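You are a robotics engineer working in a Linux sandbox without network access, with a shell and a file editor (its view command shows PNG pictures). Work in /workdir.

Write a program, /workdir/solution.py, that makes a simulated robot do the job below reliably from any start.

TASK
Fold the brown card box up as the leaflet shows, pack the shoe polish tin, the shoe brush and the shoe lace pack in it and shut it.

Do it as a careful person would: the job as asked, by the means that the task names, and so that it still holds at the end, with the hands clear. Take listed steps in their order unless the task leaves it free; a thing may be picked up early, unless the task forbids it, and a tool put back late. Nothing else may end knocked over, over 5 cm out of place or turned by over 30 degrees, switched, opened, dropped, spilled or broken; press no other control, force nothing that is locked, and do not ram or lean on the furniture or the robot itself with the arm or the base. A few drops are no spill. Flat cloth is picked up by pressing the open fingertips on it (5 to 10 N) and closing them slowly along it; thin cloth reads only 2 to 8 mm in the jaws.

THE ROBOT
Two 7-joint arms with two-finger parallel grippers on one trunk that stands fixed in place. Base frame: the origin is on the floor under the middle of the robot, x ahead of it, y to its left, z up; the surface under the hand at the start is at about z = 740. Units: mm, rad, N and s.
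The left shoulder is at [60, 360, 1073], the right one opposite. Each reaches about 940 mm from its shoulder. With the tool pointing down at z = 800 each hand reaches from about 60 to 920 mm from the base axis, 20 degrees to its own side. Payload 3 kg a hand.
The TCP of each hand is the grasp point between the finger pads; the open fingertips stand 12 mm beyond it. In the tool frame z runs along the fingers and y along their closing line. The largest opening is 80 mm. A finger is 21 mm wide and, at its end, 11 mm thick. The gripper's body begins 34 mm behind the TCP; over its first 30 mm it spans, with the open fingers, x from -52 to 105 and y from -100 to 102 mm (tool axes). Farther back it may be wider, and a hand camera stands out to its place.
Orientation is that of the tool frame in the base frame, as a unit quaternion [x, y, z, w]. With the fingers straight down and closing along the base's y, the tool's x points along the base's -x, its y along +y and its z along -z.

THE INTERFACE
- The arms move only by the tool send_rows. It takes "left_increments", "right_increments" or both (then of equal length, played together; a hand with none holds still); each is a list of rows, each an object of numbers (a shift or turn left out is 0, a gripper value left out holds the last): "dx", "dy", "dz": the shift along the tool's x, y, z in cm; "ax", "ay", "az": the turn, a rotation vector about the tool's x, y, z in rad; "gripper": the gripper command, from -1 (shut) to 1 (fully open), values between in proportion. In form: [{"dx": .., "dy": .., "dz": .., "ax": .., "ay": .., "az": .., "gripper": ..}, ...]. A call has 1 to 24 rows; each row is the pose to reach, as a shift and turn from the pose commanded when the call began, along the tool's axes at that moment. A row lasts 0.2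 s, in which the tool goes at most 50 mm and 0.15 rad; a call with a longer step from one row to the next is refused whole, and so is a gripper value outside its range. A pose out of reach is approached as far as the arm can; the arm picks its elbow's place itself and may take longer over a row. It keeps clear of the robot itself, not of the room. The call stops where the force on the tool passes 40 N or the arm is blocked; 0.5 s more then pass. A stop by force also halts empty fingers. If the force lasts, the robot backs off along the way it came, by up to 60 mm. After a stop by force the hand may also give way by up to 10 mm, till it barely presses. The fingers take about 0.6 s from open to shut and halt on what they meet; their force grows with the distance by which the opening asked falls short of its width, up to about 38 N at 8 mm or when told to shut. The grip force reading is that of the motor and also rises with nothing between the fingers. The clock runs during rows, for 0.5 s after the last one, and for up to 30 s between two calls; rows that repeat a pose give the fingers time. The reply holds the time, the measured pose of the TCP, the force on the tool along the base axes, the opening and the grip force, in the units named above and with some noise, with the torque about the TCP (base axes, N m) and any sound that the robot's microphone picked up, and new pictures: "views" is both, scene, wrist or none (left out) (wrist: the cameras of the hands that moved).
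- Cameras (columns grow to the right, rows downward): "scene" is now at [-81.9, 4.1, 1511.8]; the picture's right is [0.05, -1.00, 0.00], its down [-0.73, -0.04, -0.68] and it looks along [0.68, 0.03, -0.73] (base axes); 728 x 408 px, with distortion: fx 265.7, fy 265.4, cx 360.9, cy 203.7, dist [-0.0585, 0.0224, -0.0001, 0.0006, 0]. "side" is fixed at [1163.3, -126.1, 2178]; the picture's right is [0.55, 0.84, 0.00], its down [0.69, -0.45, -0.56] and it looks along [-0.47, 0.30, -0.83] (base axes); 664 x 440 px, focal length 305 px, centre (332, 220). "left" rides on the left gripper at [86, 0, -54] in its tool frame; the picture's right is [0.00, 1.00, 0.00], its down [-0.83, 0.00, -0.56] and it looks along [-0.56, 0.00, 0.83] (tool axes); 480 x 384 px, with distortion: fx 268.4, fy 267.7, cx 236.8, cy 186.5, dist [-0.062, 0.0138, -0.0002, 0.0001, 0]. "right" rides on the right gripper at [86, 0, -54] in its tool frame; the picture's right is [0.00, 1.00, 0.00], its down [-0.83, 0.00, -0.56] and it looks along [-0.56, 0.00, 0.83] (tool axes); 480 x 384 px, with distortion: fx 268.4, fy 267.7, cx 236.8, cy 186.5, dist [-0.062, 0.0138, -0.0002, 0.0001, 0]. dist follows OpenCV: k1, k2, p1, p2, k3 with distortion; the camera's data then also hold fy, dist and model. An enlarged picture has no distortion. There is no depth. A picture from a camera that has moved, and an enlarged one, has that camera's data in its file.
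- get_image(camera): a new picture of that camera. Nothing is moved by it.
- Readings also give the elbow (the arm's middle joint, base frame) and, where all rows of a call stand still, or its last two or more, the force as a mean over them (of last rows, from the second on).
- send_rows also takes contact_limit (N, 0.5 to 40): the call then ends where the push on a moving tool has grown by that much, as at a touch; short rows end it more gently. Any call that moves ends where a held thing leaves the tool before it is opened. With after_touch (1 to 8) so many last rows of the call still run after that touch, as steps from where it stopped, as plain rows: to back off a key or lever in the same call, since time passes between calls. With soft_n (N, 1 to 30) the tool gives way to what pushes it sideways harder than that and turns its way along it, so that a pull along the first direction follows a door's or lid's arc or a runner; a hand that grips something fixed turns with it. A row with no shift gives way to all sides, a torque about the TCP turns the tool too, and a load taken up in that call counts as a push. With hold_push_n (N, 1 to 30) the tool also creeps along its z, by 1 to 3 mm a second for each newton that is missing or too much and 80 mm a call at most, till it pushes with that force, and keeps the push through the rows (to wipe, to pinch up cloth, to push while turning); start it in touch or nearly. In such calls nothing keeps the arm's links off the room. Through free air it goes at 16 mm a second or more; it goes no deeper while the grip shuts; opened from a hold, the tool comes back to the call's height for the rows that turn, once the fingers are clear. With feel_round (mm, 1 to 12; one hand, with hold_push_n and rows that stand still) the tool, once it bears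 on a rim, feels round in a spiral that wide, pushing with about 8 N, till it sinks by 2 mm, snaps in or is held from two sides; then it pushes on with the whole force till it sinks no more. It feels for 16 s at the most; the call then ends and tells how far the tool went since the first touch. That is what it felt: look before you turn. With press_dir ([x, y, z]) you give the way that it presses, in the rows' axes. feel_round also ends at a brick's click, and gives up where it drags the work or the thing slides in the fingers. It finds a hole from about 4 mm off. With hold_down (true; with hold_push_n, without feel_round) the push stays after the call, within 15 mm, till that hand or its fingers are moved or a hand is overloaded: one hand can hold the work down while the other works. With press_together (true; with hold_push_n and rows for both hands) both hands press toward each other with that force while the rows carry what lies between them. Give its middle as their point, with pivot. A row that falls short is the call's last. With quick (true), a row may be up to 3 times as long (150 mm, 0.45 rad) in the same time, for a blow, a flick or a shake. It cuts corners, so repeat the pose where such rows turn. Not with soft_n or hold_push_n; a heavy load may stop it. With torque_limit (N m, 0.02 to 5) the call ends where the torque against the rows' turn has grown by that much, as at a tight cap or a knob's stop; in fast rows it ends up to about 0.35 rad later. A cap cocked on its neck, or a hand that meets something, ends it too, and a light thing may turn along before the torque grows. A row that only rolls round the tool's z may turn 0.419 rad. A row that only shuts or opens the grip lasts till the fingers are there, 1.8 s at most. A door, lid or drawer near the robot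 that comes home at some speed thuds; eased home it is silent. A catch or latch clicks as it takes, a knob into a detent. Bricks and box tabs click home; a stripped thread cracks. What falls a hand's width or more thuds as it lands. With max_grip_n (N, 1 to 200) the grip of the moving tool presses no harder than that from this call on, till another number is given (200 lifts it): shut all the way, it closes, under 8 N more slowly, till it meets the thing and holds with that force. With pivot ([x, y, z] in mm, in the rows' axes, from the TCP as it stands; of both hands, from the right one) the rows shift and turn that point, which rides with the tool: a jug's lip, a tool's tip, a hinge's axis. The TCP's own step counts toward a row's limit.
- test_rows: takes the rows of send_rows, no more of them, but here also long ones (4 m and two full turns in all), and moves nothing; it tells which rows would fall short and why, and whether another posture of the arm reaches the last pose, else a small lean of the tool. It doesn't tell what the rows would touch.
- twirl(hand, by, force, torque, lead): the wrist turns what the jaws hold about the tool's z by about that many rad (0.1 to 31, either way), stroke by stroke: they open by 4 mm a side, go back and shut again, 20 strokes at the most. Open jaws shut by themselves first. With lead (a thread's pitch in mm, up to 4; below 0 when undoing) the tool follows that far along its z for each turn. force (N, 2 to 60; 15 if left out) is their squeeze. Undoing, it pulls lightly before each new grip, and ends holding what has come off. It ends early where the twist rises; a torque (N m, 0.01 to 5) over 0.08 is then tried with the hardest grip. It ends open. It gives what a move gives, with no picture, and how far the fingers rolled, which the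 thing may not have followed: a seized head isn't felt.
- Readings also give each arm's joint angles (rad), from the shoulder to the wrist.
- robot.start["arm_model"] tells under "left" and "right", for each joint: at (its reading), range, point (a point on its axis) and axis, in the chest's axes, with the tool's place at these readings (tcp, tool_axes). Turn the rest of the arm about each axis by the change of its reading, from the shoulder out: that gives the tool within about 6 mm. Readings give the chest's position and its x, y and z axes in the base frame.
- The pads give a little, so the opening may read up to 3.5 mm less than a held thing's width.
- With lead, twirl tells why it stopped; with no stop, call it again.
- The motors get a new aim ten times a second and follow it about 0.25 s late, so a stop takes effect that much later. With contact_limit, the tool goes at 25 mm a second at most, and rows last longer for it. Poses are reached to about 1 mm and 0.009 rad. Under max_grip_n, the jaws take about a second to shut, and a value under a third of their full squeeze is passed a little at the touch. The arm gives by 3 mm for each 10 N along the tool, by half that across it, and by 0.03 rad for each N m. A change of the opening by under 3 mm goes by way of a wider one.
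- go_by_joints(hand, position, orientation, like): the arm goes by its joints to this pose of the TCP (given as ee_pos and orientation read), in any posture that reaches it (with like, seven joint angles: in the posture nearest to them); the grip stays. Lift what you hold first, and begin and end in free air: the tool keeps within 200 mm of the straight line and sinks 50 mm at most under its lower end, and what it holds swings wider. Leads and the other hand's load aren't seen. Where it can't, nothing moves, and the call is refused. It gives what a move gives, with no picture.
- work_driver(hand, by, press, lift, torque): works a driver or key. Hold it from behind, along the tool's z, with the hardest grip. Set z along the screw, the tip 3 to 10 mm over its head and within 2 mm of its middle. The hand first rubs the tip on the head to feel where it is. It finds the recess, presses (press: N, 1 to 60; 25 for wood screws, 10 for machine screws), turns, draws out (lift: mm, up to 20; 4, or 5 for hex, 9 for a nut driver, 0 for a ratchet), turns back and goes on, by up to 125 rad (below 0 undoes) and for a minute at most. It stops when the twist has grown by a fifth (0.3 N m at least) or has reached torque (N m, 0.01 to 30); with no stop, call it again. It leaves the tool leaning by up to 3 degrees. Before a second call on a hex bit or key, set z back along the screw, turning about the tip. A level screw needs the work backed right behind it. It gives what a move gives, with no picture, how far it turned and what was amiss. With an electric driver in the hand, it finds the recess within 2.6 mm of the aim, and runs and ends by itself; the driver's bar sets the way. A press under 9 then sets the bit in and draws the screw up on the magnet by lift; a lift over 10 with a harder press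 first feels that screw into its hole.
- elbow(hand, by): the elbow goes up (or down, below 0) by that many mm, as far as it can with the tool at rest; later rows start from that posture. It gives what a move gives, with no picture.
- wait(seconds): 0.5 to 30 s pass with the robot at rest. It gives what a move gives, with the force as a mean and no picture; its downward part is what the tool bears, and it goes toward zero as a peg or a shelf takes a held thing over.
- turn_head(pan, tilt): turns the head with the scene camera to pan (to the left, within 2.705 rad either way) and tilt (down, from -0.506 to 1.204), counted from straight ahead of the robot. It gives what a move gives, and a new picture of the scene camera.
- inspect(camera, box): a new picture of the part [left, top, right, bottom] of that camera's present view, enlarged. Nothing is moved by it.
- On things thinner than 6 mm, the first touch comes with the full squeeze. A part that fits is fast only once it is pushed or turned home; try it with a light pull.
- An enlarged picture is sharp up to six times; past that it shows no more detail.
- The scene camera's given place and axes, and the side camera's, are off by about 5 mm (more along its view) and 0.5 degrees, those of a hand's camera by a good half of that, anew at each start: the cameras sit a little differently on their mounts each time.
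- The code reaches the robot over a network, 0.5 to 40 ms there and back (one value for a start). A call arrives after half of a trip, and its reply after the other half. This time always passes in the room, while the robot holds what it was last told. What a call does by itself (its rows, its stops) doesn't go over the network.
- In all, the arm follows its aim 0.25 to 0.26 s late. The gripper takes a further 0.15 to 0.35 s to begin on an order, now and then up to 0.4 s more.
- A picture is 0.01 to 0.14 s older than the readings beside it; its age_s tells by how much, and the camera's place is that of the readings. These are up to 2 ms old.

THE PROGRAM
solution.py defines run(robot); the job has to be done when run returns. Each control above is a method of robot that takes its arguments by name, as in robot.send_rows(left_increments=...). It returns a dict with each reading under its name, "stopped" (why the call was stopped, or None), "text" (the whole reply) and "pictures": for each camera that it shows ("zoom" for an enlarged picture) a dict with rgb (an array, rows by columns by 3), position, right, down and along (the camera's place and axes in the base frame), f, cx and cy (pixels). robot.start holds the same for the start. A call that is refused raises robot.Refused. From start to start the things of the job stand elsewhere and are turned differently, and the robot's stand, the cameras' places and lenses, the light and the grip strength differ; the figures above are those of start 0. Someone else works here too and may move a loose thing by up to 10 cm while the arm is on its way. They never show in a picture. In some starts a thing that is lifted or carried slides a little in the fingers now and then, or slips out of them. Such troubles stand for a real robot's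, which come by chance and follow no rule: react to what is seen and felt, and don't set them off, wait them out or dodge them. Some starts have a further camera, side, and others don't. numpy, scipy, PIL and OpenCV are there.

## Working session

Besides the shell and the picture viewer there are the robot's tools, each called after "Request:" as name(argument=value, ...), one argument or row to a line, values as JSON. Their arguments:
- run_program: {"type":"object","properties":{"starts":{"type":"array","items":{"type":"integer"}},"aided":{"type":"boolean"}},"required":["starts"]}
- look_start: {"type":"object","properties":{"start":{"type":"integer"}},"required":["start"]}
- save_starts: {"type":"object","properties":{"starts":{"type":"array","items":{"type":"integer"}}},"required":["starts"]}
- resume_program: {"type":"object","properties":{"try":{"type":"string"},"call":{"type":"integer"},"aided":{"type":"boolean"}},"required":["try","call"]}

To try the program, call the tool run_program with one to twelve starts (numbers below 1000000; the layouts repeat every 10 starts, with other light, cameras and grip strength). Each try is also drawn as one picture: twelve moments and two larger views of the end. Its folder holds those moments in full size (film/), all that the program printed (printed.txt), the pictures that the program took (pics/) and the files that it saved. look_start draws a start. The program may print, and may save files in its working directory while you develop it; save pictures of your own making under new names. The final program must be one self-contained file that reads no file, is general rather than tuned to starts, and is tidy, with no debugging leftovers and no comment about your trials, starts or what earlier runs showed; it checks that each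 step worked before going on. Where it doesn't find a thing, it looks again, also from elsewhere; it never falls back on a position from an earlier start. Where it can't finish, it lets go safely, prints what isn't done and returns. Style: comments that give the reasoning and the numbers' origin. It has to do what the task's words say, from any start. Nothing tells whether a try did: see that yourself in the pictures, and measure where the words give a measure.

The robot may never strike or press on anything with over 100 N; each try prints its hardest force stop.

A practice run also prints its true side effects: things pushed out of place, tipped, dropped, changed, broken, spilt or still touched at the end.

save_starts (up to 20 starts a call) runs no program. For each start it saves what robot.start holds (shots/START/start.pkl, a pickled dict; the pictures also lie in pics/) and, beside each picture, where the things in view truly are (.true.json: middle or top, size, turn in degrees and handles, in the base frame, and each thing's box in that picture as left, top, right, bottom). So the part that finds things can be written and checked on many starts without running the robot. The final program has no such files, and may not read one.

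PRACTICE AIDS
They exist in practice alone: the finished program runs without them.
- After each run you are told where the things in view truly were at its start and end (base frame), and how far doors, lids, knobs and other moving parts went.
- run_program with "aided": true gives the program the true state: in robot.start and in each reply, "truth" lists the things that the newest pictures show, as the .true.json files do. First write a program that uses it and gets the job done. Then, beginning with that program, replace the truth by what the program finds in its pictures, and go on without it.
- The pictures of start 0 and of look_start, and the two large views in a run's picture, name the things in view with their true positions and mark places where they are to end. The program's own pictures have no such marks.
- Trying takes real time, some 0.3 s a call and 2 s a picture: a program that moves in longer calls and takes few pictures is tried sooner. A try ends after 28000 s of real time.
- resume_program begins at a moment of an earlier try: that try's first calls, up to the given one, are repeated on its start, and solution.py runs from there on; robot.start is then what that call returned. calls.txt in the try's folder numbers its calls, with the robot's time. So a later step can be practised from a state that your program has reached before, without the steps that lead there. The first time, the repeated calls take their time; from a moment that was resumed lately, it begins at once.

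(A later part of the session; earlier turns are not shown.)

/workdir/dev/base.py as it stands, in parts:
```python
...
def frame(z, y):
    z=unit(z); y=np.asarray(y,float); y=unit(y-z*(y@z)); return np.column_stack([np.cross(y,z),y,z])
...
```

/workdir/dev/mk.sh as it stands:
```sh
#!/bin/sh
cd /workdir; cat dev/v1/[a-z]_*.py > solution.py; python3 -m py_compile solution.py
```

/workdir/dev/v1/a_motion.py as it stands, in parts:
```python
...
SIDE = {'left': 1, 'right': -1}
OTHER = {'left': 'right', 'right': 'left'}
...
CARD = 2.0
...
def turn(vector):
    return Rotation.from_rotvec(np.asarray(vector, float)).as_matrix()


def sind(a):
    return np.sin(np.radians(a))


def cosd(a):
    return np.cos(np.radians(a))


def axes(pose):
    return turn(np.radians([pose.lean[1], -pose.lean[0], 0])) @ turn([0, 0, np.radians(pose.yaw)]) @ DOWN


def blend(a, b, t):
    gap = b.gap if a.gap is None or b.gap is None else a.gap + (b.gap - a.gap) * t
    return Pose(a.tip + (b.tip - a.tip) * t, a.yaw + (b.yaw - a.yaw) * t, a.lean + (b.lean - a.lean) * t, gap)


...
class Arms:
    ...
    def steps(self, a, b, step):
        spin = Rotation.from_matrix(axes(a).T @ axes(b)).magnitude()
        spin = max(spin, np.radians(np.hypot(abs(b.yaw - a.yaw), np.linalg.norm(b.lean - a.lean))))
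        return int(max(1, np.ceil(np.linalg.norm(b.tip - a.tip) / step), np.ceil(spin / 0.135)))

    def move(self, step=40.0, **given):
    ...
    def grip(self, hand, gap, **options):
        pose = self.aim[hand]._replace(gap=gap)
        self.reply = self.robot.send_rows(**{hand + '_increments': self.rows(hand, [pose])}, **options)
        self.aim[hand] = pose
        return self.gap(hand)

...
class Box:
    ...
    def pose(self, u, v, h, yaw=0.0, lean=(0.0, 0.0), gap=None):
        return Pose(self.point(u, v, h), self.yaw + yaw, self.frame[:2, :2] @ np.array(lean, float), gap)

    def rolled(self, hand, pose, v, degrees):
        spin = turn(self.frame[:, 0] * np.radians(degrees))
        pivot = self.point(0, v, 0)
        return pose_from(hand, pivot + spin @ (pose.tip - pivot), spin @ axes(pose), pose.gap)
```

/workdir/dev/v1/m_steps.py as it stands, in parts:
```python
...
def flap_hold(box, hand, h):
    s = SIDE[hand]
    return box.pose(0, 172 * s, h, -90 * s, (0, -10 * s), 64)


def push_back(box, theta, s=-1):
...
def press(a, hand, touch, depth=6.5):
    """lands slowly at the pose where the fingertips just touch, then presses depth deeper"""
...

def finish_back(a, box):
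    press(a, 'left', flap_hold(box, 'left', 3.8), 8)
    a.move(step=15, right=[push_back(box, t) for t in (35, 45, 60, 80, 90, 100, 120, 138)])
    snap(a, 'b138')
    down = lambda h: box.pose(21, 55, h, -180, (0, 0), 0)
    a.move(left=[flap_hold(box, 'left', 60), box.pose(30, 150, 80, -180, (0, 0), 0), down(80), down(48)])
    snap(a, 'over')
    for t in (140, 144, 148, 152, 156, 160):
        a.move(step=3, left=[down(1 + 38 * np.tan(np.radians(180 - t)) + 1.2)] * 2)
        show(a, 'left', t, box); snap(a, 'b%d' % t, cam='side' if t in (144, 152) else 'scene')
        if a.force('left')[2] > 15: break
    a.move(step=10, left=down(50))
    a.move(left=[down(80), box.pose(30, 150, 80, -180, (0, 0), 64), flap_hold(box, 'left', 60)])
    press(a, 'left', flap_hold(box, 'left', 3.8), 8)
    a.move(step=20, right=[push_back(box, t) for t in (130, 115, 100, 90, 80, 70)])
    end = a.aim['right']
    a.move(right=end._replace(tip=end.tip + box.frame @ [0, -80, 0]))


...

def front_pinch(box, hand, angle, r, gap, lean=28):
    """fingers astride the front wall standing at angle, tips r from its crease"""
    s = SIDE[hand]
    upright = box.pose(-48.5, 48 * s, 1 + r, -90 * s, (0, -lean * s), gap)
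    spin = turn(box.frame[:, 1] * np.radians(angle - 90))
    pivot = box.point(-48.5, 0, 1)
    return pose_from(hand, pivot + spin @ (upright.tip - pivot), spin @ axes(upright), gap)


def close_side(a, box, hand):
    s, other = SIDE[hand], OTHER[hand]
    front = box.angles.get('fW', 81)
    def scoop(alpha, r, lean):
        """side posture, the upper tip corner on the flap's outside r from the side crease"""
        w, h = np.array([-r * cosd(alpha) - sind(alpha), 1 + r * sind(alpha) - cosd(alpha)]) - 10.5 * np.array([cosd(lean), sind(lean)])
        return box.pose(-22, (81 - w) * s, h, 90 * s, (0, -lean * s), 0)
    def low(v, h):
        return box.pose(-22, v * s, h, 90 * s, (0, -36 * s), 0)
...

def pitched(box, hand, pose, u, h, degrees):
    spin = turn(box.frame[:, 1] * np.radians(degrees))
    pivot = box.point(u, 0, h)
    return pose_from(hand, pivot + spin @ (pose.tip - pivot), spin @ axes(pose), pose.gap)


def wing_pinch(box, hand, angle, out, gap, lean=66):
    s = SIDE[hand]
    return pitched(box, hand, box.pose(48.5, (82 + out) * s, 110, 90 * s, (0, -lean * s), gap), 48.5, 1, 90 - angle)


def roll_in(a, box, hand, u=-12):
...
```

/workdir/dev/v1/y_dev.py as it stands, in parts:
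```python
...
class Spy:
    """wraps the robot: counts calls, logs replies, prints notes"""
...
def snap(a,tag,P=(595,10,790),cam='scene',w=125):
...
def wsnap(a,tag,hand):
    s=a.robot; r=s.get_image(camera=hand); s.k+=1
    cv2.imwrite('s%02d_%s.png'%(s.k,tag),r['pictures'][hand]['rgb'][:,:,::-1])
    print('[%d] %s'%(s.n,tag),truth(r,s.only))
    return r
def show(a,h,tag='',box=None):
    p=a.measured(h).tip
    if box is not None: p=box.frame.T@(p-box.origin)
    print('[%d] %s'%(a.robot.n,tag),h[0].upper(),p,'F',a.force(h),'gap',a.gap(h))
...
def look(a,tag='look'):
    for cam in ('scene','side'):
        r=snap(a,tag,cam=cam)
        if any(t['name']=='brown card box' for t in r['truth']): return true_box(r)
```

Request:
resume_program(
  try="023_start9",
  call=120,
  aided=true,
)

```text
start 9: the program ran to its end; ended at 215 s after 37 calls; force stops 0; side effects: care box right front ear is still touched; care box right dust is still touched; care box left dust is still touched; care box right side is still touched; picture: runs/027_start9/film.png
truly, at the start (base frame, mm): brown card box middle [613.0, -2.0, 741.0], turned -90.0 degrees; shoe polish tin middle [624.0, 334.0, 749.0], turned -86.0 degrees; brown card box inside top [617.0, -2.0, 742.0], turned -90.0 degrees; shoe brush middle [615.0, -334.0, 751.0], turned -88.0 degrees; shoe lace pack middle [728.0, -262.0, 749.0], turned -78.0 degrees; brown card box right front ear middle [541.0, -101.0, 741.0], turned to -0.0 degrees (shut 90.0, open 0.0); brown card box right inner wall middle [614.0, -165.0, 741.0], turned to -0.0 degrees (shut 90.0, open 0.0); brown card box right wall top middle [614.0, -137.0, 741.0], turned to -0.0 degrees (shut 90.0, open 0.0); brown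 card box left inner wall middle [613.0, 161.0, 741.0], turned to -0.0 degrees (shut 90.0, open 0.0); brown card box right outer wall middle [613.0, -109.0, 741.0], turned to -0.0 degrees (shut 90.0, open 0.0); brown card box left wall top middle [613.0, 134.0, 741.0], turned to -0.0 degrees (shut 90.0, open 0.0); brown card box left outer wall middle [613.0, 105.0, 741.0], turned to -0.0 degrees (shut 90.0, open 0.0); brown card box left front ear middle [540.0, 97.0, 741.0], turned to -0.0 degrees (shut 90.0, open 0.0); brown card box left back ear middle [686.0, 98.0, 741.0], turned to 0.0 degrees (shut 90.0, open 0.0); brown card box front wall middle [539.0, -2.0, 741.0], turned to 0.0 degrees (shut 90.0, open 0.0); brown card box right back ear middle [686.0, -101.0, 741.0], turned to 0.0 degrees (shut 90.0, open 0.0)
truly, at the end (base frame, mm): brown card box middle [585.0, 11.0, 741.0], turned -89.0 degrees; shoe polish tin middle [624.0, 334.0, 749.0], turned -86.0 degrees; brown card box inside top [589.0, 11.0, 742.0], turned -89.0 degrees; shoe brush middle [615.0, -334.0, 751.0], turned -88.0 degrees; shoe lace pack middle [728.0, -262.0, 749.0], turned -78.0 degrees; brown card box left lid wing middle [637.0, 103.0, 842.0], turned to 1.3 degrees (shut 90.0, open 0.0); brown card box right outer wall middle [587.0, -96.0, 742.0], turned to 1.7 degrees (shut 90.0, open 0.0); brown card box right front ear middle [549.0, -82.0, 768.0], turned to 47.9 degrees (shut 90.0, open 0.0); brown card box right back ear middle [619.0, -76.0, 767.0], turned to 64.2 degrees (shut 90.0, open 0.0); brown card box right wall top middle [588.0, -124.0, 743.0], turned to 0.9 degrees (shut 90.0, open 0.0); brown card box right inner wall middle [588.0, -152.0, 744.0],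 turned to 0.7 degrees (shut 90.0, open 0.0); brown card box left back ear middle [617.0, 100.0, 767.0], turned to 60.9 degrees (shut 90.0, open 0.0); brown card box lid middle [639.0, 12.0, 840.0], turned to 5.0 degrees (shut 90.0, open 0.0); brown card box front wall middle [532.0, 10.0, 766.0], turned to 79.1 degrees (shut 90.0, open 0.0); brown card box back wall middle [636.0, 12.0, 767.0], turned to 84.8 degrees (shut 90.0, open 0.0); brown card box right lid wing middle [639.0, -80.0, 841.0], turned to 5.0 degrees (shut 90.0, open 0.0)
truly, parts that move: brown card box right front ear turns from 90 (shut) to 0 (open) degrees: -0 at the start, -0 to 89.3 on the way, 47.9 at the end; brown card box right inner wall turns from 90 (shut) to 0 (open) degrees: -0 at the start, -0 to 8.1 on the way, 0.7 at the end; brown card box right wall top turns from 90 (shut) to 0 (open) degrees: -0 at the start, -0.2 to 8.8 on the way, 0.9 at the end; brown card box left inner wall turns from 90 (shut) to 0 (open) degrees: -0 at the start, -0 to 0.1 on the way, 0.1 at the end; brown card box right outer wall turns from 90 (shut) to 0 (open) degrees: -0 at the start, -0 to 88.4 on the way, 1.7 at the end; brown card box left wall top turns from 90 (shut) to 0 (open) degrees: -0 at the start, -0 to 0.1 on the way, 0.1 at the end; brown card box left outer wall turns from 90 (shut) to 0 (open) degrees: -0 at the start, -0 to 7.9 on the way, 0.7 at the end; brown card box left front ear turns from 90 (shut) to 0 (open) degrees: -0 at the start, -0 to 66.7 on the way, 66.6 at the end
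[122] look box[591, 10, 741] y2 t0 LbE=61 LfE=67 LoW=1 RfE=86 RiW=1 RoW=45 bW=64 fW=90
[127] astride box[591, 10, 741] y2 t0 LLidw=1 LbE=61 LoW=1 RbE=64 RfE=77 RiW=1 RoW=44 bW=64
1.5
[129] b90 L [ 49.   81.7 109.1] F [-0.2 -0.9 -0.2] gap 1.5
[130] look box[587, 9, 741] y3 t0 LLidw=-1 LbE=61 LfE=67 Lid=6 LoW=1 RbE=68 RfE=67 RiW=1 RoW=21
[133] t0 box[587, 9, 741] y3 t0 LbE=61 LfE=67 Lid=6 RLidw=16 RbE=68 RfE=67 RiW=1 RoW=21
[135] t90 R [-10.9 -69.   49.2] F [ 1.  -1.6  3.7] gap 34.0
[136] t90 box[585, 11, 741] y1 t0 LLidw=1 LbE=61 Lid=6 RLidw=8 RbE=64 RfE=66 RiW=1 RoW=7 bW=84 fW=89
[137] t130 R [ -9.5 -67.1  34. ] F [-1.1 -1.3 18.7] gap 34.0
[138] t130 box[585, 12, 741] y1 t0 LLidw=2 LbE=61 Lid=5 RLidw=4 RWt=1 RbE=64 RfE=64 RiW=1 bW=85 fW=92
[141] t160 R [-12.9 -75.3  12.1] F [-0.2  0.2 -0.5] gap 22.6
[142] t160 box[584, 11, 741] y0 t0 LLidw=2 LbE=61 Lid=6 RLidw=5 RWt=1 RbE=64 RfE=52 RiW=1 RoW=12 bW=84 fW=81
[144] shut R [-12.1 -79.5  12.5] F [-0.2  0.1 -0.4] gap 4.8
[145] shut box[585, 11, 741] y1 t0 LLidw=2 LbE=61 Lid=5 RLidw=6 RWt=1 RbE=64 RfE=51 RiW=1 RoW=12 bW=84 fW=80
[146] down R [-12.1 -79.3   8.9] F [-0.2 -0.4  0.9] gap 4.8
[147] d box[585, 11, 741] y1 t0 LLidw=1 LbE=61 Lid=5 RLidw=5 RWt=1 RbE=64 RfE=50 RiW=1 RoW=12 bW=85 fW=79
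[148] down R [-12.2 -79.4   6.5] F [ 0.  -0.2  0.7] gap 4.8
[149] d box[585, 11, 741] y1 t0 LLidw=1 LbE=61 Lid=5 RLidw=6 RWt=1 RbE=64 RfE=49 RiW=1 RoW=12 bW=85 fW=79
[150] down R [-11.8 -78.7   5.3] F [ 0.   0.  -0.5] gap 4.8
[151] d box[585, 11, 741] y1 t0 LLidw=1 LbE=61 Lid=5 RLidw=6 RWt=1 RbE=64 RfE=50 RiW=1 RoW=12 bW=85 fW=79
[152] down R [-11.7 -78.8   3.6] F [-0.8  0.1  0.8] gap 4.9
[153] d box[585, 11, 741] y1 t0 LLidw=1 LbE=61 Lid=5 RLidw=6 RWt=1 RbE=64 RfE=49 RiW=1 RoW=6 bW=85 fW=79
[154] down R [-11.4 -79.3   2.8] F [-0.3 -0.2  3.7] gap 5.0
[155] d box[585, 11, 741] y1 t0 LLidw=1 LbE=61 Lid=5 RLidw=5 RWt=1 RbE=64 RfE=49 RiW=1 RoW=4 bW=85 fW=80
[157] open box[585, 11, 741] y1 t0 LLidw=1 LbE=61 Lid=5 RLidw=5 RWt=1 RbE=64 RfE=48 RiW=1 RoW=2 bW=85 fW=79
```

```bash
cd /workdir && cat >> dev/v1/m_steps.py <<'E'


def raise_side(a, box, hand, back):
    s, other = SIDE[hand], OTHER[hand]
    def scoop(alpha, r, lean):
        """side posture, the upper tip corner on the flap's outside r from the side crease"""
        w, h = np.array([-r * cosd(alpha) - sind(alpha), 1 + r * sind(alpha) - cosd(alpha)]) - 10.5 * np.array([cosd(lean), sind(lean)])
        return box.pose(-22, (81 - w) * s, h, 90 * s, (0, -lean * s), 0)
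    def low(v, h):
        return box.pose(-22, v * s, h, 90 * s, (0, -36 * s), 0)
    a.move(**{other: wing_pinch(box, other, back, 60, 40), hand: low(210, 60)})
    a.move(step=15, **{other: wing_pinch(box, other, back, 0, 40), hand: low(210, 13)})
    print('pinch', a.grip(other, 0))
    held = wing_pinch(box, other, back, 0, 0)
    a.move(step=5, **{other: [box.rolled(other, held, -81 * s, t * s) for t in (4, 8)]})
    show(a, other, 'rolled', box); snap(a, 'rolled')
    a.move(step=12, **{hand: low(172, 13)})
    a.move(step=8, **{other: [box.rolled(other, held, -81 * s, 4 * s), held], hand: [low(172, 18), scoop(15, 86, 42)]})
    snap(a, 'under')
    a.move(step=10, **{hand: [scoop(30, 80, 52), scoop(45, 72, 58), scoop(60, 60, 60), scoop(75, 45, 60), scoop(89, 40, 60)]})
    snap(a, 'up0')
    upright = pitched(box, other, wing_pinch(box, other, 90, 0, 0), 48.5, 53, -7)
    a.move(step=6, **{other: [blend(held, upright, 0.5)._replace(tip=wing_pinch(box, other, (back + 94) / 2, 0, 0).tip), upright]})
    a.reply = a.robot.wait(seconds=1)
    show(a, hand, 'up', box); snap(a, 'up')
    a.move(step=20, **{hand: [scoop(70, 48, 60), scoop(48, 70, 60), box.pose(-22, 190 * s, 45, 90 * s, (0, -55 * s), 0)]})
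    snap(a, 'uprest')
E
cat > dev/v1/z_run.py <<'E'

def run(robot):
    a=Arms(Spy(robot,104))
    a.robot.only=None
    box=look(a)
    raise_side(a,box,'right',64)
    roll_in(a,box,'right')
E
sh dev/mk.sh
```

```text
(no output)
```

Request:
resume_program(
  try="022_start9",
  call=104,
  aided=true,
)

```text
start 9: the program ran to its end; ended at 201 s after 36 calls; force stops 5, the hardest at 54 N; side effects: care box lid is still touched; care box right dust is still touched; care box left dust is still touched; care box right inner is still touched; picture: runs/028_start9/film.png
truly, at the start (base frame, mm): brown card box middle [613.0, -2.0, 741.0], turned -90.0 degrees; shoe polish tin middle [624.0, 334.0, 749.0], turned -86.0 degrees; brown card box inside top [617.0, -2.0, 742.0], turned -90.0 degrees; shoe brush middle [615.0, -334.0, 751.0], turned -88.0 degrees; shoe lace pack middle [728.0, -262.0, 749.0], turned -78.0 degrees; brown card box right front ear middle [541.0, -101.0, 741.0], turned to -0.0 degrees (shut 90.0, open 0.0); brown card box right inner wall middle [614.0, -165.0, 741.0], turned to -0.0 degrees (shut 90.0, open 0.0); brown card box right wall top middle [614.0, -137.0, 741.0], turned to -0.0 degrees (shut 90.0, open 0.0); brown card box left inner wall middle [613.0, 161.0, 741.0], turned to -0.0 degrees (shut 90.0, open 0.0); brown card box right outer wall middle [613.0, -109.0, 741.0], turned to -0.0 degrees (shut 90.0, open 0.0); brown card box left wall top middle [613.0, 134.0, 741.0], turned to -0.0 degrees (shut 90.0, open 0.0); brown card box left outer wall middle [613.0, 105.0, 741.0], turned to -0.0 degrees (shut 90.0, open 0.0); brown card box left front ear middle [540.0, 97.0, 741.0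], turned to -0.0 degrees (shut 90.0, open 0.0); brown card box left back ear middle [686.0, 98.0, 741.0], turned to 0.0 degrees (shut 90.0, open 0.0); brown card box front wall middle [539.0, -2.0, 741.0], turned to 0.0 degrees (shut 90.0, open 0.0); brown card box right back ear middle [686.0, -101.0, 741.0], turned to 0.0 degrees (shut 90.0, open 0.0)
truly, at the end (base frame, mm): brown card box middle [584.0, 40.0, 743.0], turned -85.0 degrees; shoe polish tin middle [624.0, 334.0, 749.0], turned -86.0 degrees; brown card box inside top [588.0, 40.0, 744.0], turned -85.0 degrees; shoe brush middle [615.0, -334.0, 751.0], turned -88.0 degrees; shoe lace pack middle [728.0, -262.0, 749.0], turned -78.0 degrees; brown card box left lid wing middle [638.0, 134.0, 842.0], turned to -1.1 degrees (shut 90.0, open 0.0); brown card box right wall top middle [592.0, -60.0, 791.0], turned to 55.5 degrees (shut 90.0, open 0.0); brown card box right inner wall middle [590.0, -33.0, 795.0], turned to 52.7 degrees (shut 90.0, open 0.0); brown card box right outer wall middle [591.0, -51.0, 765.0], turned to 68.1 degrees (shut 90.0, open 0.0); brown card box right front ear middle [550.0, -46.0, 772.0], turned to 78.6 degrees (shut 90.0, open 0.0); brown card box right lid wing middle [644.0, -12.0, 838.0], turned to 162.4 degrees (shut 90.0, open 0.0); brown card box left back ear middle [617.0, 131.0, 774.0], turned to 60.7 degrees (shut 90.0, open 0.0); brown card box lid middle [645.0, 43.0, 839.0], turned to 27.8 degrees (shut 90.0, open 0.0); brown card box tuck flap middle [637.0, 40.0, 908.0], turned to -1.3 degrees (shut 90.0, open 0.0); brown card box front wall middle [525.0, 35.0, 766.0], turned to 64.9 degrees (shut 90.0, open 0.0); brown card box back wall middle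 [642.0, 44.0, 767.0], turned to 69.2 degrees (shut 90.0, open 0.0)
truly, parts that move: brown card box right front ear turns from 90 (shut) to 0 (open) degrees: -0 at the start, -0 to 83 on the way, 78.6 at the end; brown card box right inner wall turns from 90 (shut) to 0 (open) degrees: -0 at the start, -0 to 60.2 on the way, 52.7 at the end; brown card box right wall top turns from 90 (shut) to 0 (open) degrees: -0 at the start, -0.1 to 81 on the way, 55.5 at the end; brown card box left inner wall turns from 90 (shut) to 0 (open) degrees: -0 at the start, -0 to 0.1 on the way, 0.1 at the end; brown card box right outer wall turns from 90 (shut) to 0 (open) degrees: -0 at the start, -0 to 75.4 on the way, 68.1 at the end; brown card box left wall top turns from 90 (shut) to 0 (open) degrees: -0 at the start, -0 to 0.4 on the way, 0.4 at the end; brown card box left outer wall turns from 90 (shut) to 0 (open) degrees: -0 at the start, -0 to 5 on the way, 0.8 at the end; brown card box left front ear turns from 90 (shut) to 0 (open) degrees: -0 at the start, -0 to 66.7 on the way, 66.5 at the end
1] rolled box[596, 8, 751] y6 t6 LLidw=-5 LbE=61 LoW=5 RfE=67 bW=65
[114] under box[594, 14, 744] y2 t2 LLidw=-1 LbE=61 LoW=1 RWt=18 RbE=64 RfE=67 RiW=19 RoW=1 bW=67
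[116] up0 box[578, 24, 742] y-6 t1 LLidw=7 LbE=61 Lid=2 RLidw=16 RWt=8 RbE=77 RfE=79 RiW=8 RoW=66 bW=62
[118] up R [-22.3 -88.3  32.2] F [ 0.1 -1.1  0.1] gap 0.1
[119] up box[578, 19, 741] y-6 t0 LLidw=8 LbE=61 LfE=66 Lid=10 RLidw=2 RWt=6 RbE=88 RfE=83 RiW=6 RoW=75
[121] uprest box[584, 15, 741] y-3 t0 LLidw=5 LbE=61 LfE=66 Lid=7 LoW=1 RWt=8 RiW=8 RoW=35 bW=89
[124] t0 box[589, 31, 744] y-6 t0 LLidw=9 LbE=61 LfE=66 Lid=5 RLidw=7 RWt=16 RbE=88 RfE=72 RiW=14 RoW=54
   NOTE 125 stopped in row 5 (right hand): the force on the tool passed its limit at 46 N (the readings are from after the stop); the commanded pose is now the measured one []
[126] t90 R [-11.9 -67.   49.5] F [ 0.  -2.5  3.2] gap 33.9
[127] t90 box[577, 44, 744] y1 t2 LLidw=2 LbE=61 Lid=30 RLidw=133 RWt=81 RbE=74 RfE=74 RiW=21 RoW=58 bW=67 tuck=-1
   NOTE 128 stopped in row 5 (right hand): the force on the tool passed its limit at 54 N (the readings are from after the stop); the commanded pose is now the measured one []
[128] t130 R [ -9.8 -60.7  52.8] F [-0.5  1.1  2.1] gap 33.9
[129] t130 box[579, 44, 743] y3 t2 LLidw=1 LbE=61 Lid=30 RLidw=156 RWt=60 RbE=80 RfE=77 RiW=49 RoW=64 fW=66 tuck=-1
   NOTE 130 stopped in row 8 (right hand): the force on the tool passed its limit at 47 N (the readings are from after the stop); the commanded pose is now the measured one []
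   NOTE 132 stopped in row 6 (right hand): the force on the tool passed its limit at 46 N (the readings are from after the stop); the commanded pose is now the measured one []
[132] t160 R [ -6.6 -61.6  55. ] F [-0.3 -1.8  5.9] gap 26.4
[133] t160 box[582, 41, 743] y4 t2 LbE=61 Lid=28 RLidw=164 RWt=52 RbE=83 RfE=76 RiW=58 RoW=64 fW=66 tuck=-1
   NOTE 134 stopped in row 9 (right hand): the force on the tool passed its limit at 48 N (the readings are from after the stop); the commanded pose is now the measured one []
[135] shut R [ -5.5 -61.   55.7] F [0.5 1.6 6.2] gap 3.7
[136] shut box[583, 40, 743] y4 t1 LLidw=-1 LbE=61 Lid=28 RLidw=163 RWt=52 RbE=73 RfE=71 RiW=60 RoW=54 fW=66 tuck=-1
[137] down R [ -5.2 -60.7  54.9] F [-2.8  0.8 11.7] gap 3.7
[138] d box[583, 40, 743] y5 t1 LLidw=-1 LbE=61 Lid=28 RLidw=164 RWt=52 RbE=73 RfE=71 RiW=60 RoW=54 fW=66 tuck=-1
[140] open box[584, 40, 743] y5 t1 LLidw=-1 LbE=61 Lid=28 RLidw=162 RWt=56 RbE=83 RfE=79 RiW=53 RoW=68 fW=65 tuck=-1
```

```bash
cd /workdir
python3 - <<'E'
s=open('dev/v1/m_steps.py').read()
a=s.index("def finish_back"); b=s.index("def front_pinch")
s=s[:a]+'''def lead_back(box, theta, gap=64):
    """open hand astride the right wing, the rear pad holding the lid at theta"""
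    d = np.array([cosd(theta), sind(theta)]); n = np.array([-sind(theta), cosd(theta)])
    lean = np.interp(theta, (35, 60), (60, 72))
    v = np.interp(theta, (35, 60), (-93, -85))
    ramp = 10.5 * sind(lean) + (117 + v + 10.5 * cosd(lean)) * cosd(lean) / sind(lean)
    u, h = np.array([48.5, 1.0]) + np.interp(theta, (20, 80, 140), (116, 104, 98)) * d - n
    return box.pose(u - gap / 2, v, h - np.interp(theta, (75, 105), (ramp, -10)), -90, (0, lean), gap)


def aside(box, pose, dv):
    return pose._replace(tip=pose.tip + box.frame @ [0, dv, 0])


def finish_back(a, box):
    a.move(right=aside(box, a.aim['right'], -45))
    a.move(right=aside(box, lead_back(box, 32), -45))
    a.grip('right', 64)
    press(a, 'left', flap_hold(box, 'left', 3.8), 8)
    a.move(step=15, right=[lead_back(box, t) for t in (32, 45, 60, 75, 90, 105, 120)])
    show(a, 'right', '120', box); snap(a, 'b120')
    a.move(step=15, right=[lead_back(box, t) for t in (132, 143)])
    show(a, 'right', '143', box); snap(a, 'b143')
    a.move(step=15, right=[lead_back(box, t) for t in (148,)])
    a.reply = a.robot.wait(seconds=7)
    show(a, 'right', '148', box); snap(a, 'b148'); wsnap(a, 'b148', 'right')
    a.move(step=20, right=[lead_back(box, t) for t in (130, 115, 100, 90, 75)])
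    a.move(right=aside(box, a.aim['right'], -70))


def fold_ears(a, box, hand):
    s, other = SIDE[hand], OTHER[hand]
    def at(u, v, h, gap=0, lean=48):
        return box.pose(u, v * s, h, 90 * s, (0, -lean * s), gap)
    def post(u, v, h, lean=0):
        return box.pose(u, v * s, h, 0, (lean, 0), 0)
    a.move(**{hand: at(25, 170, 70, 80), other: flap_hold(box, other, 60)})
    a.move(**{hand: at(25, 142, 32, 80), other: flap_hold(box, other, 20)})
    press(a, other, flap_hold(box, other, 3.8), 8)
    a.move(step=8, **{hand: at(25, 117, 14, 80)})
    a.grip(hand, 30)
    a.move(step=8, **{hand: [at(12, 106, 14, 30), at(4, 94, 14, 30, 52), at(4, 83, 14, 30, 54)] + [at(4, 83, 14, 30, 54)] * 5})
    show(a, hand, 'hook', box); snap(a, 'hook')
    a.move(step=25, **{hand: [at(0, 125, 18, 30), at(0, 150, 45, 0, 35), post(14, 140, 70, 13)]})
    a.move(step=12, **{hand: [post(14, 130, 30, 13), post(14, 125, 12, 13)]})
    snap(a, 'post')
    a.move(step=8, **{hand: [post(12, 100, 12, 13), post(9, 80, 12, 13), post(14, 66, 12, 13), post(22, 58, 12, 13)]})
    a.reply = a.robot.wait(seconds=2.5)
    show(a, hand, 'bover', box); snap(a, 'bover')
    a.move(step=15, **{hand: [post(10, 70, 12, 13), post(6, 112, 14, 13)]})
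    a.move(**{hand: [post(0, 150, 30, 5), post(-74, 150, 30)]})
    a.move(step=12, **{hand: [post(-74, 116, 12)]})
    a.move(step=8, **{hand: [post(-45, 116, 12), post(-27, 108, 12), post(-14, 92, 12), post(-12, 76, 12), post(-15, 66, 12), post(-23, 58, 12)]})
    a.reply = a.robot.wait(seconds=2.5)
    show(a, hand, 'fover', box); snap(a, 'fover')
    a.move(step=15, **{hand: [post(-12, 70, 12), post(-10, 112, 14)]})
    a.move(**{hand: post(-10, 170, 70), other: flap_hold(box, other, 60)})


'''+s[b:]
a=s.index("def close_side"); b=s.index("def pitched")
s=s[:a]+s[b:]
a=s.index("def raise_side")
s=s[:a]+'''def raise_side(a, box, hand):
    s, other = SIDE[hand], OTHER[hand]
    def scoop(alpha, r, lean):
        """side posture, the upper tip corner on the flap's outside r from the side crease"""
        w, h = np.array([-r * cosd(alpha) - sind(alpha), 1 + r * sind(alpha) - cosd(alpha)]) - 10.5 * np.array([cosd(lean), sind(lean)])
        return box.pose(-22, (81 - w) * s, h, 90 * s, (0, -lean * s), 0)
    def low(v, h):
        return box.pose(-22, v * s, h, 90 * s, (0, -36 * s), 0)
    a.move(**{other: front_pinch(box, other, 80, 90, 26), hand: low(210, 60)})
    a.move(step=15, **{other: front_pinch(box, other, 80, 35, 26), hand: low(210, 13)})
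    print('pinch', a.grip(other, 0))
    held = front_pinch(box, other, 80, 35, 0)
    a.move(step=5, **{other: [box.rolled(other, held, -81 * s, t * s) for t in (4, 8)]})
    a.move(step=12, **{hand: low(172, 13)})
    a.move(step=8, **{other: [box.rolled(other, held, -81 * s, 4 * s), held], hand: [low(172, 18), scoop(15, 86, 42)]})
    snap(a, 'under')
    a.move(step=10, **{hand: [scoop(30, 80, 52), scoop(45, 72, 58), scoop(60, 60, 60), scoop(75, 45, 60), scoop(90, 40, 60)]})
    a.move(step=5, **{other: front_pinch(box, other, 86, 35, 0)})
    a.reply = a.robot.wait(seconds=1)
    show(a, hand, 'up', box); snap(a, 'up')
    a.move(step=20, **{hand: [scoop(70, 48, 60), scoop(48, 70, 60), box.pose(-22, 190 * s, 45, 90 * s, (0, -55 * s), 0)]})
'''
open('dev/v1/m_steps.py','w').write(s)
E
cat > dev/v1/z_run.py <<'E'

def run(robot):
    a=Arms(Spy(robot,47))
    box=look(a)
    finish_back(a,box)
    box=look(a)
    fold_ears(a,box,'right')
    box=look(a)
E
sh dev/mk.sh
```

```text
(no output)
```

Request:
resume_program(
  try="019_start9",
  call=47,
  aided=true,
)

```text
start 9: the program ran to its end; ended at 134 s after 41 calls; force stops 1, the hardest at 40 N; side effects: care box left dust is still touched; picture: runs/029_start9/film.png
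truly, at the start (base frame, mm): brown card box middle [613.0, -2.0, 741.0], turned -90.0 degrees; shoe polish tin middle [624.0, 334.0, 749.0], turned -86.0 degrees; brown card box inside top [617.0, -2.0, 742.0], turned -90.0 degrees; shoe brush middle [615.0, -334.0, 751.0], turned -88.0 degrees; shoe lace pack middle [728.0, -262.0, 749.0], turned -78.0 degrees; brown card box right front ear middle [541.0, -101.0, 741.0], turned to -0.0 degrees (shut 90.0, open 0.0); brown card box right inner wall middle [614.0, -165.0, 741.0], turned to -0.0 degrees (shut 90.0, open 0.0); brown card box right wall top middle [614.0, -137.0, 741.0], turned to -0.0 degrees (shut 90.0, open 0.0); brown card box left inner wall middle [613.0, 161.0, 741.0], turned to -0.0 degrees (shut 90.0, open 0.0); brown card box right outer wall middle [613.0, -109.0, 741.0], turned to -0.0 degrees (shut 90.0, open 0.0); brown card box left wall top middle [613.0, 134.0, 741.0], turned to -0.0 degrees (shut 90.0, open 0.0); brown card box left outer wall middle [613.0, 105.0, 741.0], turned to -0.0 degrees (shut 90.0, open 0.0); brown card box left front ear middle [540.0, 97.0, 741.0], turned to -0.0 degrees (shut 90.0, open 0.0); brown card box left back ear middle [686.0, 98.0, 741.0], turned to 0.0 degrees (shut 90.0, open 0.0); brown card box front wall middle [539.0, -2.0, 741.0], turned to 0.0 degrees (shut 90.0, open 0.0); brown card box right back ear middle [686.0, -101.0, 741.0], turned to 0.0 degrees (shut 90.0, open 0.0)
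truly, at the end (base frame, mm): brown card box middle [649.0, 54.0, 742.0], turned -81.0 degrees; shoe polish tin middle [624.0, 334.0, 749.0], turned -86.0 degrees; brown card box inside top [653.0, 55.0, 743.0], turned -81.0 degrees; shoe brush middle [615.0, -334.0, 751.0], turned -88.0 degrees; shoe lace pack middle [728.0, -262.0, 749.0], turned -78.0 degrees; brown card box left front ear middle [571.0, 143.0, 760.0], turned to -1.3 degrees (shut 90.0, open 0.0); brown card box left wall top middle [628.0, 188.0, 741.0], turned to 1.3 degrees (shut 90.0, open 0.0); brown card box left inner wall middle [624.0, 215.0, 742.0], turned to 0.2 degrees (shut 90.0, open 0.0); brown card box left outer wall middle [632.0, 160.0, 741.0], turned to 0.8 degrees (shut 90.0, open 0.0); brown card box left lid wing middle [682.0, 147.0, 842.0], turned to -51.3 degrees (shut 90.0, open 0.0); brown card box left back ear middle [685.0, 161.0, 765.0], turned to 1.4 degrees (shut 90.0, open 0.0); brown card box right front ear middle [601.0, -53.0, 762.0], turned to -6.5 degrees (shut 90.0, open 0.0); brown card box right inner wall middle [674.0, -106.0, 741.0], turned to 1.2 degrees (shut 90.0, open 0.0); brown card box front wall middle [587.0, 45.0, 763.0], turned to 55.1 degrees (shut 90.0, open 0.0); brown card box right wall top middle [670.0, -79.0, 741.0], turned to 1.4 degrees (shut 90.0, open 0.0); brown card box lid middle [683.0, 61.0, 835.0], turned to 37.3 degrees (shut 90.0, open 0.0)
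truly, parts that move: brown card box right front ear turns from 90 (shut) to 0 (open) degrees: -0 at the start, -25.2 to -0 on the way, -6.5 at the end; brown card box right inner wall turns from 90 (shut) to 0 (open) degrees: -0 at the start, -1.3 to 1.9 on the way, 1.2 at the end; brown card box right wall top turns from 90 (shut) to 0 (open) degrees: -0 at the start, -2.6 to 2.2 on the way, 1.4 at the end; brown card box left inner wall turns from 90 (shut) to 0 (open) degrees: -0 at the start, -0.7 to 2.3 on the way, 0.2 at the end; brown card box right outer wall turns from 90 (shut) to 0 (open) degrees: -0 at the start, -48 to 0.1 on the way, -0.3 at the end; brown card box left wall top turns from 90 (shut) to 0 (open) degrees: -0 at the start, -0.2 to 14.4 on the way, 1.3 at the end; brown card box left outer wall turns from 90 (shut) to 0 (open) degrees: -0 at the start, -0.2 to 3 on the way, 0.8 at the end; brown card box left front ear turns from 90 (shut) to 0 (open) degrees: -0 at the start, -1.3 to 1.4 on the way, -1.3 at the end
[49] look box[590, 11, 741] y2 t0 LfE=-1 Lid=1 RLidw=2 bW=38
[54] press L [584.1 182.2 743.6] F [-3.8 -0.4 18. ] gap 63.6
[55] 120 R [-33.2 -86.   98.4] F [0.8 0.  0.8] gap 64.2
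[56] b120 box[583, 11, 741] y0 t0 LfE=-1 Lid=5 RLidw=6 RbE=5 RfE=-1 RoW=-1
[57] 143 R [-62.1 -85.7  70.8] F [-0.1  0.   0.9] gap 63.9
[58] b143 box[583, 11, 741] y0 t0 LfE=-1 RLidw=5 RWt=1 RfE=-1
[60] 148 R [-65.3 -86.   63.3] F [ 0.5 -0.2  0.9] gap 64.0
[61] b148 box[584, 11, 741] y0 t0 LbE=-3 LfE=-1 RLidw=9 RWt=1 RbE=-2 RfE=-1
[62] b148 box[584, 11, 741] y0 t0 LbE=-3 LfE=-1 RLidw=9 RWt=1 RbE=-2 RfE=-1
[65] look box[584, 11, 741] y0 t0 LbE=-1 LfE=-1 RLidw=2 RWt=1 RbE=3
[69] press L [583.1 182.4 743.4] F [-3.6  0.6 18.6] gap 63.6
[72] hook R [  4.7 -85.9  14.1] F [-0.2 -4.6  0.7] gap 29.8
[73] hook box[584, 11, 742] y1 t1 LbE=-1 LfE=-1 LoW=1 RLidw=2 RWt=1 RbE=88 RfE=-1
[76] post box[610, 33, 777] y9 t17 LLidw=-57 LWt=14 LbE=-3 LfE=1 LoW=3 RWt=-3 RbE=35 RfE=-25 RiW=-1 RoW=-48
   NOTE 77 stopped in row 3 (left hand): the force on the tool passed its limit at 40 N (the readings are from after the stop); the commanded pose is now the measured one []
[78] bover R [  19.7 -128.4   20.5] F [-0.3 -2.3  0.9] gap 0.0
[79] bover box[606, 54, 744] y5 t2 LLidw=-64 LbE=1 LfE=1 LoW=2 RWt=2 RbE=35 RfE=-8 RiW=2 RoW=-8
[84] fover R [-20.2 -62.3  10.6] F [ 0. -0. -0.] gap 0.0
[85] fover box[640, 71, 741] y13 t0 LLidw=-66 LWt=1 LbE=1 LfE=-1 RWt=1 RfE=-6 RiW=1 fW=54
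[88] look box[649, 54, 742] y9 t1 LLidw=-51 LWt=1 LbE=1 LfE=-1 Lid=37 LoW=1 RWt=1 RfE=-6 RiW=1 fW=55
```

```bash
cd /workdir && cat > dev/v1/b_blank.py <<'E'


def mirrored(half):
    return half + [(u, -v) for u, v in reversed(half)]


def strip(u0, u1, v0, v1):
    return [(u0, v0), (u1, v0), (u1, v1), (u0, v1)]


def blank_panels():
    """name: (parent, a point of its crease, the crease's axis, outline), all on the flat blank"""
    panels = {
        'base': (None, None, None, strip(-49, 49, -81, 81)),
        'front': ('base', (-48.5, 0), (0, 1), mirrored([(-48.5, 79), (-100.5, 79), (-100.5, 10.5), (-93, 7.4), (-90, 0.1)])),
        'back': ('base', (48.5, 0), (0, -1), strip(48.5, 101, -79, 79)),
        'lid': ('back', (101, 0), (0, -1), strip(101, 196, -73, 73)),
        'tuck': ('lid', (196, 0), (0, -1), mirrored([(196, 69), (226, 69), (236, 64), (240, 55)])),
    }
    ear = [(51, 79), (51, 119), (55, 123), (83.5, 123), (98, 98), (99.5, 79)]
    wing = [(103, 73), (107, 86), (117, 98), (129, 108), (144, 117), (176, 117), (191, 73)]
    for side, s in SIDE.items():
        def add(name, parent, v, outline):
            panels[side + ' ' + name] = (parent, (0, v * s), (s, 0), [(a, b * s) for a, b in outline])
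        add('front ear', 'front', 79, [(-u, v) for u, v in ear])
        add('back ear', 'back', 79, ear)
        add('outer', 'base', 81, strip(-49.5, 49.5, 81, 133))
        add('top', side + ' outer', 133, strip(-47, 47, 133, 138))
        add('inner', side + ' top', 138, [(-46, 138), (46, 138), (43, 188.5), (8.5, 188.5), (8.5, 190), (-8.5, 190), (-8.5, 188.5), (-43, 188.5)])
        add('wing', 'lid', 73, wing)
    return panels


PANELS = blank_panels()


def folded(angles):
    """name: (turn, shift) that takes each panel's middle plane from the flat blank to its folded place"""
    placed = {'base': (np.eye(3), np.array([0, 0, CARD / 2]))}
    for name, (parent, point, axis, _) in PANELS.items():
        if parent:
            spin, shift = placed[parent]
            fold = turn(np.radians(angles.get(name, 0.0)) * np.array([*axis, 0.0]))
            point = np.array([*point, 0.0])
            placed[name] = (spin @ fold, shift + spin @ (point - fold @ point))
    return placed
E
cat > dev/chk.py <<'E'
"""offline clearance checker: exec step code with a fake robot; expect(...) gives hinge angles (lists = per leg of next move)"""
import glob,numpy as np,cv2,sys
src=''.join(open(f).read() for f in sorted(glob.glob('/workdir/dev/v1/[a-x]_*.py')))
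G={}; exec(src,G)
globals().update({k:v for k,v in G.items() if not k.startswith('__')})
AB={'fW':'front','bW':'back','Lid':'lid','tuck':'tuck'}
for S,n in(('L','left'),('R','right')):
    AB.update({S+'fE':n+' front ear',S+'bE':n+' back ear',S+'oW':n+' outer',S+'Wt':n+' top',S+'iW':n+' inner',S+'w':n+' wing'})
BA={v:k for k,v in AB.items()}; BA['base']='base'
PTS={}
for n,(p,_,_,o) in PANELS.items():
    o=np.array(o,float); g=np.mgrid[o[:,0].min():o[:,0].max():4,o[:,1].min():o[:,1].max():4].reshape(2,-1).T
    g=[q for q in g if cv2.pointPolygonTest(o.astype(np.float32),tuple(map(float,q)),False)>0]
    for a,b in zip(o,np.roll(o,-1,0)): g+=list(np.linspace(a,b,int(np.linalg.norm(b-a)/1.5)+2))
    PTS[n]=np.c_[np.array(g),np.zeros(len(g))]
def boxes(g):
    B={'body':((-33,-104,-110),(33,104,-45)),'block':((-52,-17,-95),(-27,17,-56)),'cam':((72,-15,-88),(105,15,-56)),'arm':((31,-10,-90),(105,10,-70)),'link7':((-48,-48,-230),(48,90,-110))}
    for s,nm in((1,'+'),(-1,'-')):
        for k,(t,z0,z1) in enumerate([(10.2,-18,0),(14,-23,-20),(19,-29,-26),(25,-46,-34)]):
            y=sorted([s*g/2,s*(g/2+t)]); B[('tip' if k==0 else 'root%d'%k)+nm]=((-10.5,y[0],z0),(10.5,y[1],z1))
    return B
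STATE={}; NEXT={}; TAG=['']; BOX=[None]; LIM=[5]
def expect(hand=None,**kw):
    for k,v in kw.items():
        if k[0] in 'so' and hand: k={'left':'L','right':'R'}[hand if k[0]=='s' else OTHER[hand]]+k[1:]
        if isinstance(v,(list,tuple)): NEXT[AB[k]]=list(v)
        else: STATE[AB[k]]=v
def clear(pose,state,out,hand,where):
    box=BOX[0]; R=box.frame.T@axes(pose); t=box.frame.T@(pose.tip-box.origin); F=folded(state); B=boxes(pose.gap or 0)
    for bn,(lo,hi) in B.items():
        c=np.array([[x,y,z] for x in(lo[0],hi[0]) for y in(lo[1],hi[1]) for z in(lo[2],hi[2])])@R.T+t
        k=(hand,bn.rstrip('123+-') if 'root' in bn else bn,'table'); d=c[:,2].min()
        if d<out.get(k,(99,))[0]: out[k]=(d,where)
    for n,P in PTS.items():
        Q=(P@F[n][0].T+F[n][1]-t)@R
        if np.abs(Q-[0,0,-100]).max(1).min()>140: continue
        for bn,(lo,hi) in B.items():
            q=np.maximum(np.array(lo)-Q,Q-np.array(hi)); d=(np.linalg.norm(np.maximum(q,0),axis=1)+np.minimum(q.max(1),0)).min()-1
            k=(hand,bn.rstrip('123+-') if 'root' in bn else bn,BA[n])
            if d<out.get(k,(99,))[0]: out[k]=(d,where)
class Fake(Arms):
    def __init__(s,aim): s.aim=aim; s.robot=s; s.n=0; s.reply={'stopped':None,'text':''}
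    def wait(s,**k): return s.reply
    def force(s,h): return np.array([0,0,30.])
    def gap(s,h): return s.aim[h].gap
    def measured(s,h,gap=None): return s.aim[h]
    def grip(s,h,gap,**k): s.move(**{h:s.aim[h]._replace(gap=gap)}); return gap
    def move(s,step=40,**given):
        import inspect
        fr=[f for f in inspect.stack()[1:] if f.function not in('grip','press')][0]
        ways={h:([w] if isinstance(w,Pose) else list(w)) for h,w in given.items() if h in SIDE}; out={}
        legs=max(map(len,ways.values()))
        for leg in range(legs):
            new={**STATE,**{k:v[min(leg,len(v)-1)] for k,v in NEXT.items()}}
            for h,w in ways.items():
                goal=w[min(leg,len(w)-1)]; n=min(8,s.steps(s.aim[h],goal,6))
                for k in range(1,n+1):
                    st={q:STATE.get(q,0)+(new[q]-STATE.get(q,0))*k/n for q in new}
                    clear(blend(s.aim[h],goal,k/n),st,out,h[0].upper(),'%.1f'%(leg+k/n))
                s.aim[h]=goal._replace(gap=s.aim[h].gap if goal.gap is None else goal.gap)
            STATE.update(new)
        NEXT.clear(); s.n+=1
        bad=['%s.%s/%s %.0f@%s'%(*k,d,w) for k,(d,w) in sorted(out.items()) if d<(1.5 if k[1][:3] in('tip','roo') else LIM[0])]
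        if bad: print('%s:%d'%(fr.function,s.n),'; '.join(bad))
        return True
def env(box,**state):
    BOX[0]=box; STATE.clear(); expect(**state)
    G.update(expect=expect,snap=lambda a,t,**k:print('  --',t),wsnap=lambda *a,**k:0,show=lambda *a,**k:0,look=lambda *a,**k:box)
    return Fake({h:box.pose(-60,260*SIDE[h],200,0,(0,0),0) for h in SIDE})
E
cat >> dev/v1/y_dev.py <<'E'
def expect(*a,**k): pass
E
python3 - <<'E'
s=open('/workdir/dev/v1/m_steps.py').read()
s=s.replace("    a.move(step=15, right=[lead_back(box, t) for t in (32, 45, 60, 75, 90, 105, 120)])","    expect(bW=(38, 45, 60, 75, 90, 105, 120))\n    a.move(step=15, right=[lead_back(box, t) for t in (32, 45, 60, 75, 90, 105, 120)])")
s=s.replace("    a.move(step=15, right=[lead_back(box, t) for t in (132, 143)])","    expect(bW=(132, 140))\n    a.move(step=15, right=[lead_back(box, t) for t in (132, 143)])")
s=s.replace("    a.move(step=20, right=[lead_back(box, t) for t in (130, 115, 100, 90, 75)])","    expect(bW=(130, 115, 100, 90, 81))\n    a.move(step=20, right=[lead_back(box, t) for t in (130, 115, 100, 90, 75)])")
open('/workdir/dev/v1/m_steps.py','w').write(s)
E
cat > /tmp/c.py <<'E'
import sys; sys.path.insert(0,'/workdir/dev')
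from chk import *
box=Box([590,10,740],0); a=env(box,fW=80,bW=38)
a.aim['right']=push_back(box,33); a.aim['left']=flap_hold(box,'left',75)
finish_back(a,box); fold_ears(a,box,'right')
E
time python3 /tmp/c.py
```

```text
finish_back:5 L.tip+/LiW -5@1.0; L.tip+/table -6@1.0; L.tip-/LiW -5@1.0; L.tip-/table -6@1.0
finish_back:6 R.body/Rw 0@4.0; R.root/Rw -1@4.7; R.tip+/Rw -1@5.4; R.tip-/RbE -1@0.8
  -- b120
finish_back:7 R.root/Rw 0@2.0; R.tip+/Rw -3@2.0
  -- b143
finish_back:8 R.root/Rw -2@1.0; R.tip+/Rw -6@0.5
  -- b148
finish_back:9 R.body/Rw -0@5.0; R.root/Rw -2@0.2; R.tip+/Rw -5@0.2
fold_ears:11 L.tip+/LiW 0@0.1; L.tip-/LiW 0@0.1
fold_ears:14 L.tip+/LiW -5@1.0; L.tip+/table -6@1.0; L.tip-/LiW -5@1.0; L.tip-/table -6@1.0
fold_ears:16 R.root/RbE 1@1.0; R.tip+/RbE -1@1.0
fold_ears:17 R.block/RiW 3@3.0; R.block/table 5@3.0; R.body/RbE -1@3.0; R.body/RfE -1@3.0; R.body/Rw 2@3.0
  -- hook
fold_ears:18 R.block/RiW 5@0.1; R.body/Lid -1@2.8; R.body/RbE 4@0.1; R.body/RfE 4@0.1; R.body/Rw -8@2.6; R.body/tuck 2@2.8
  -- post
fold_ears:20 R.block/Lid -0@4.0; R.block/Rw -0@4.0; R.cam/fW 3@4.0
  -- bover
fold_ears:21 R.block/Lid 4@0.3; R.block/Rw 4@0.3
fold_ears:23 R.body/RfE 5@1.0; R.body/fW 4@1.0
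fold_ears:24 R.body/RfE 5@0.2; R.body/fW 4@0.2; R.root/RfE -5@0.4; R.tip+/RfE -6@0.6; R.tip-/RfE -4@0.6
  -- fover
fold_ears:26 L.tip+/LiW 0@0.1; L.tip-/LiW 0@0.1
real	0m6.380s
user	0m6.191s
sys	0m0.185s
```

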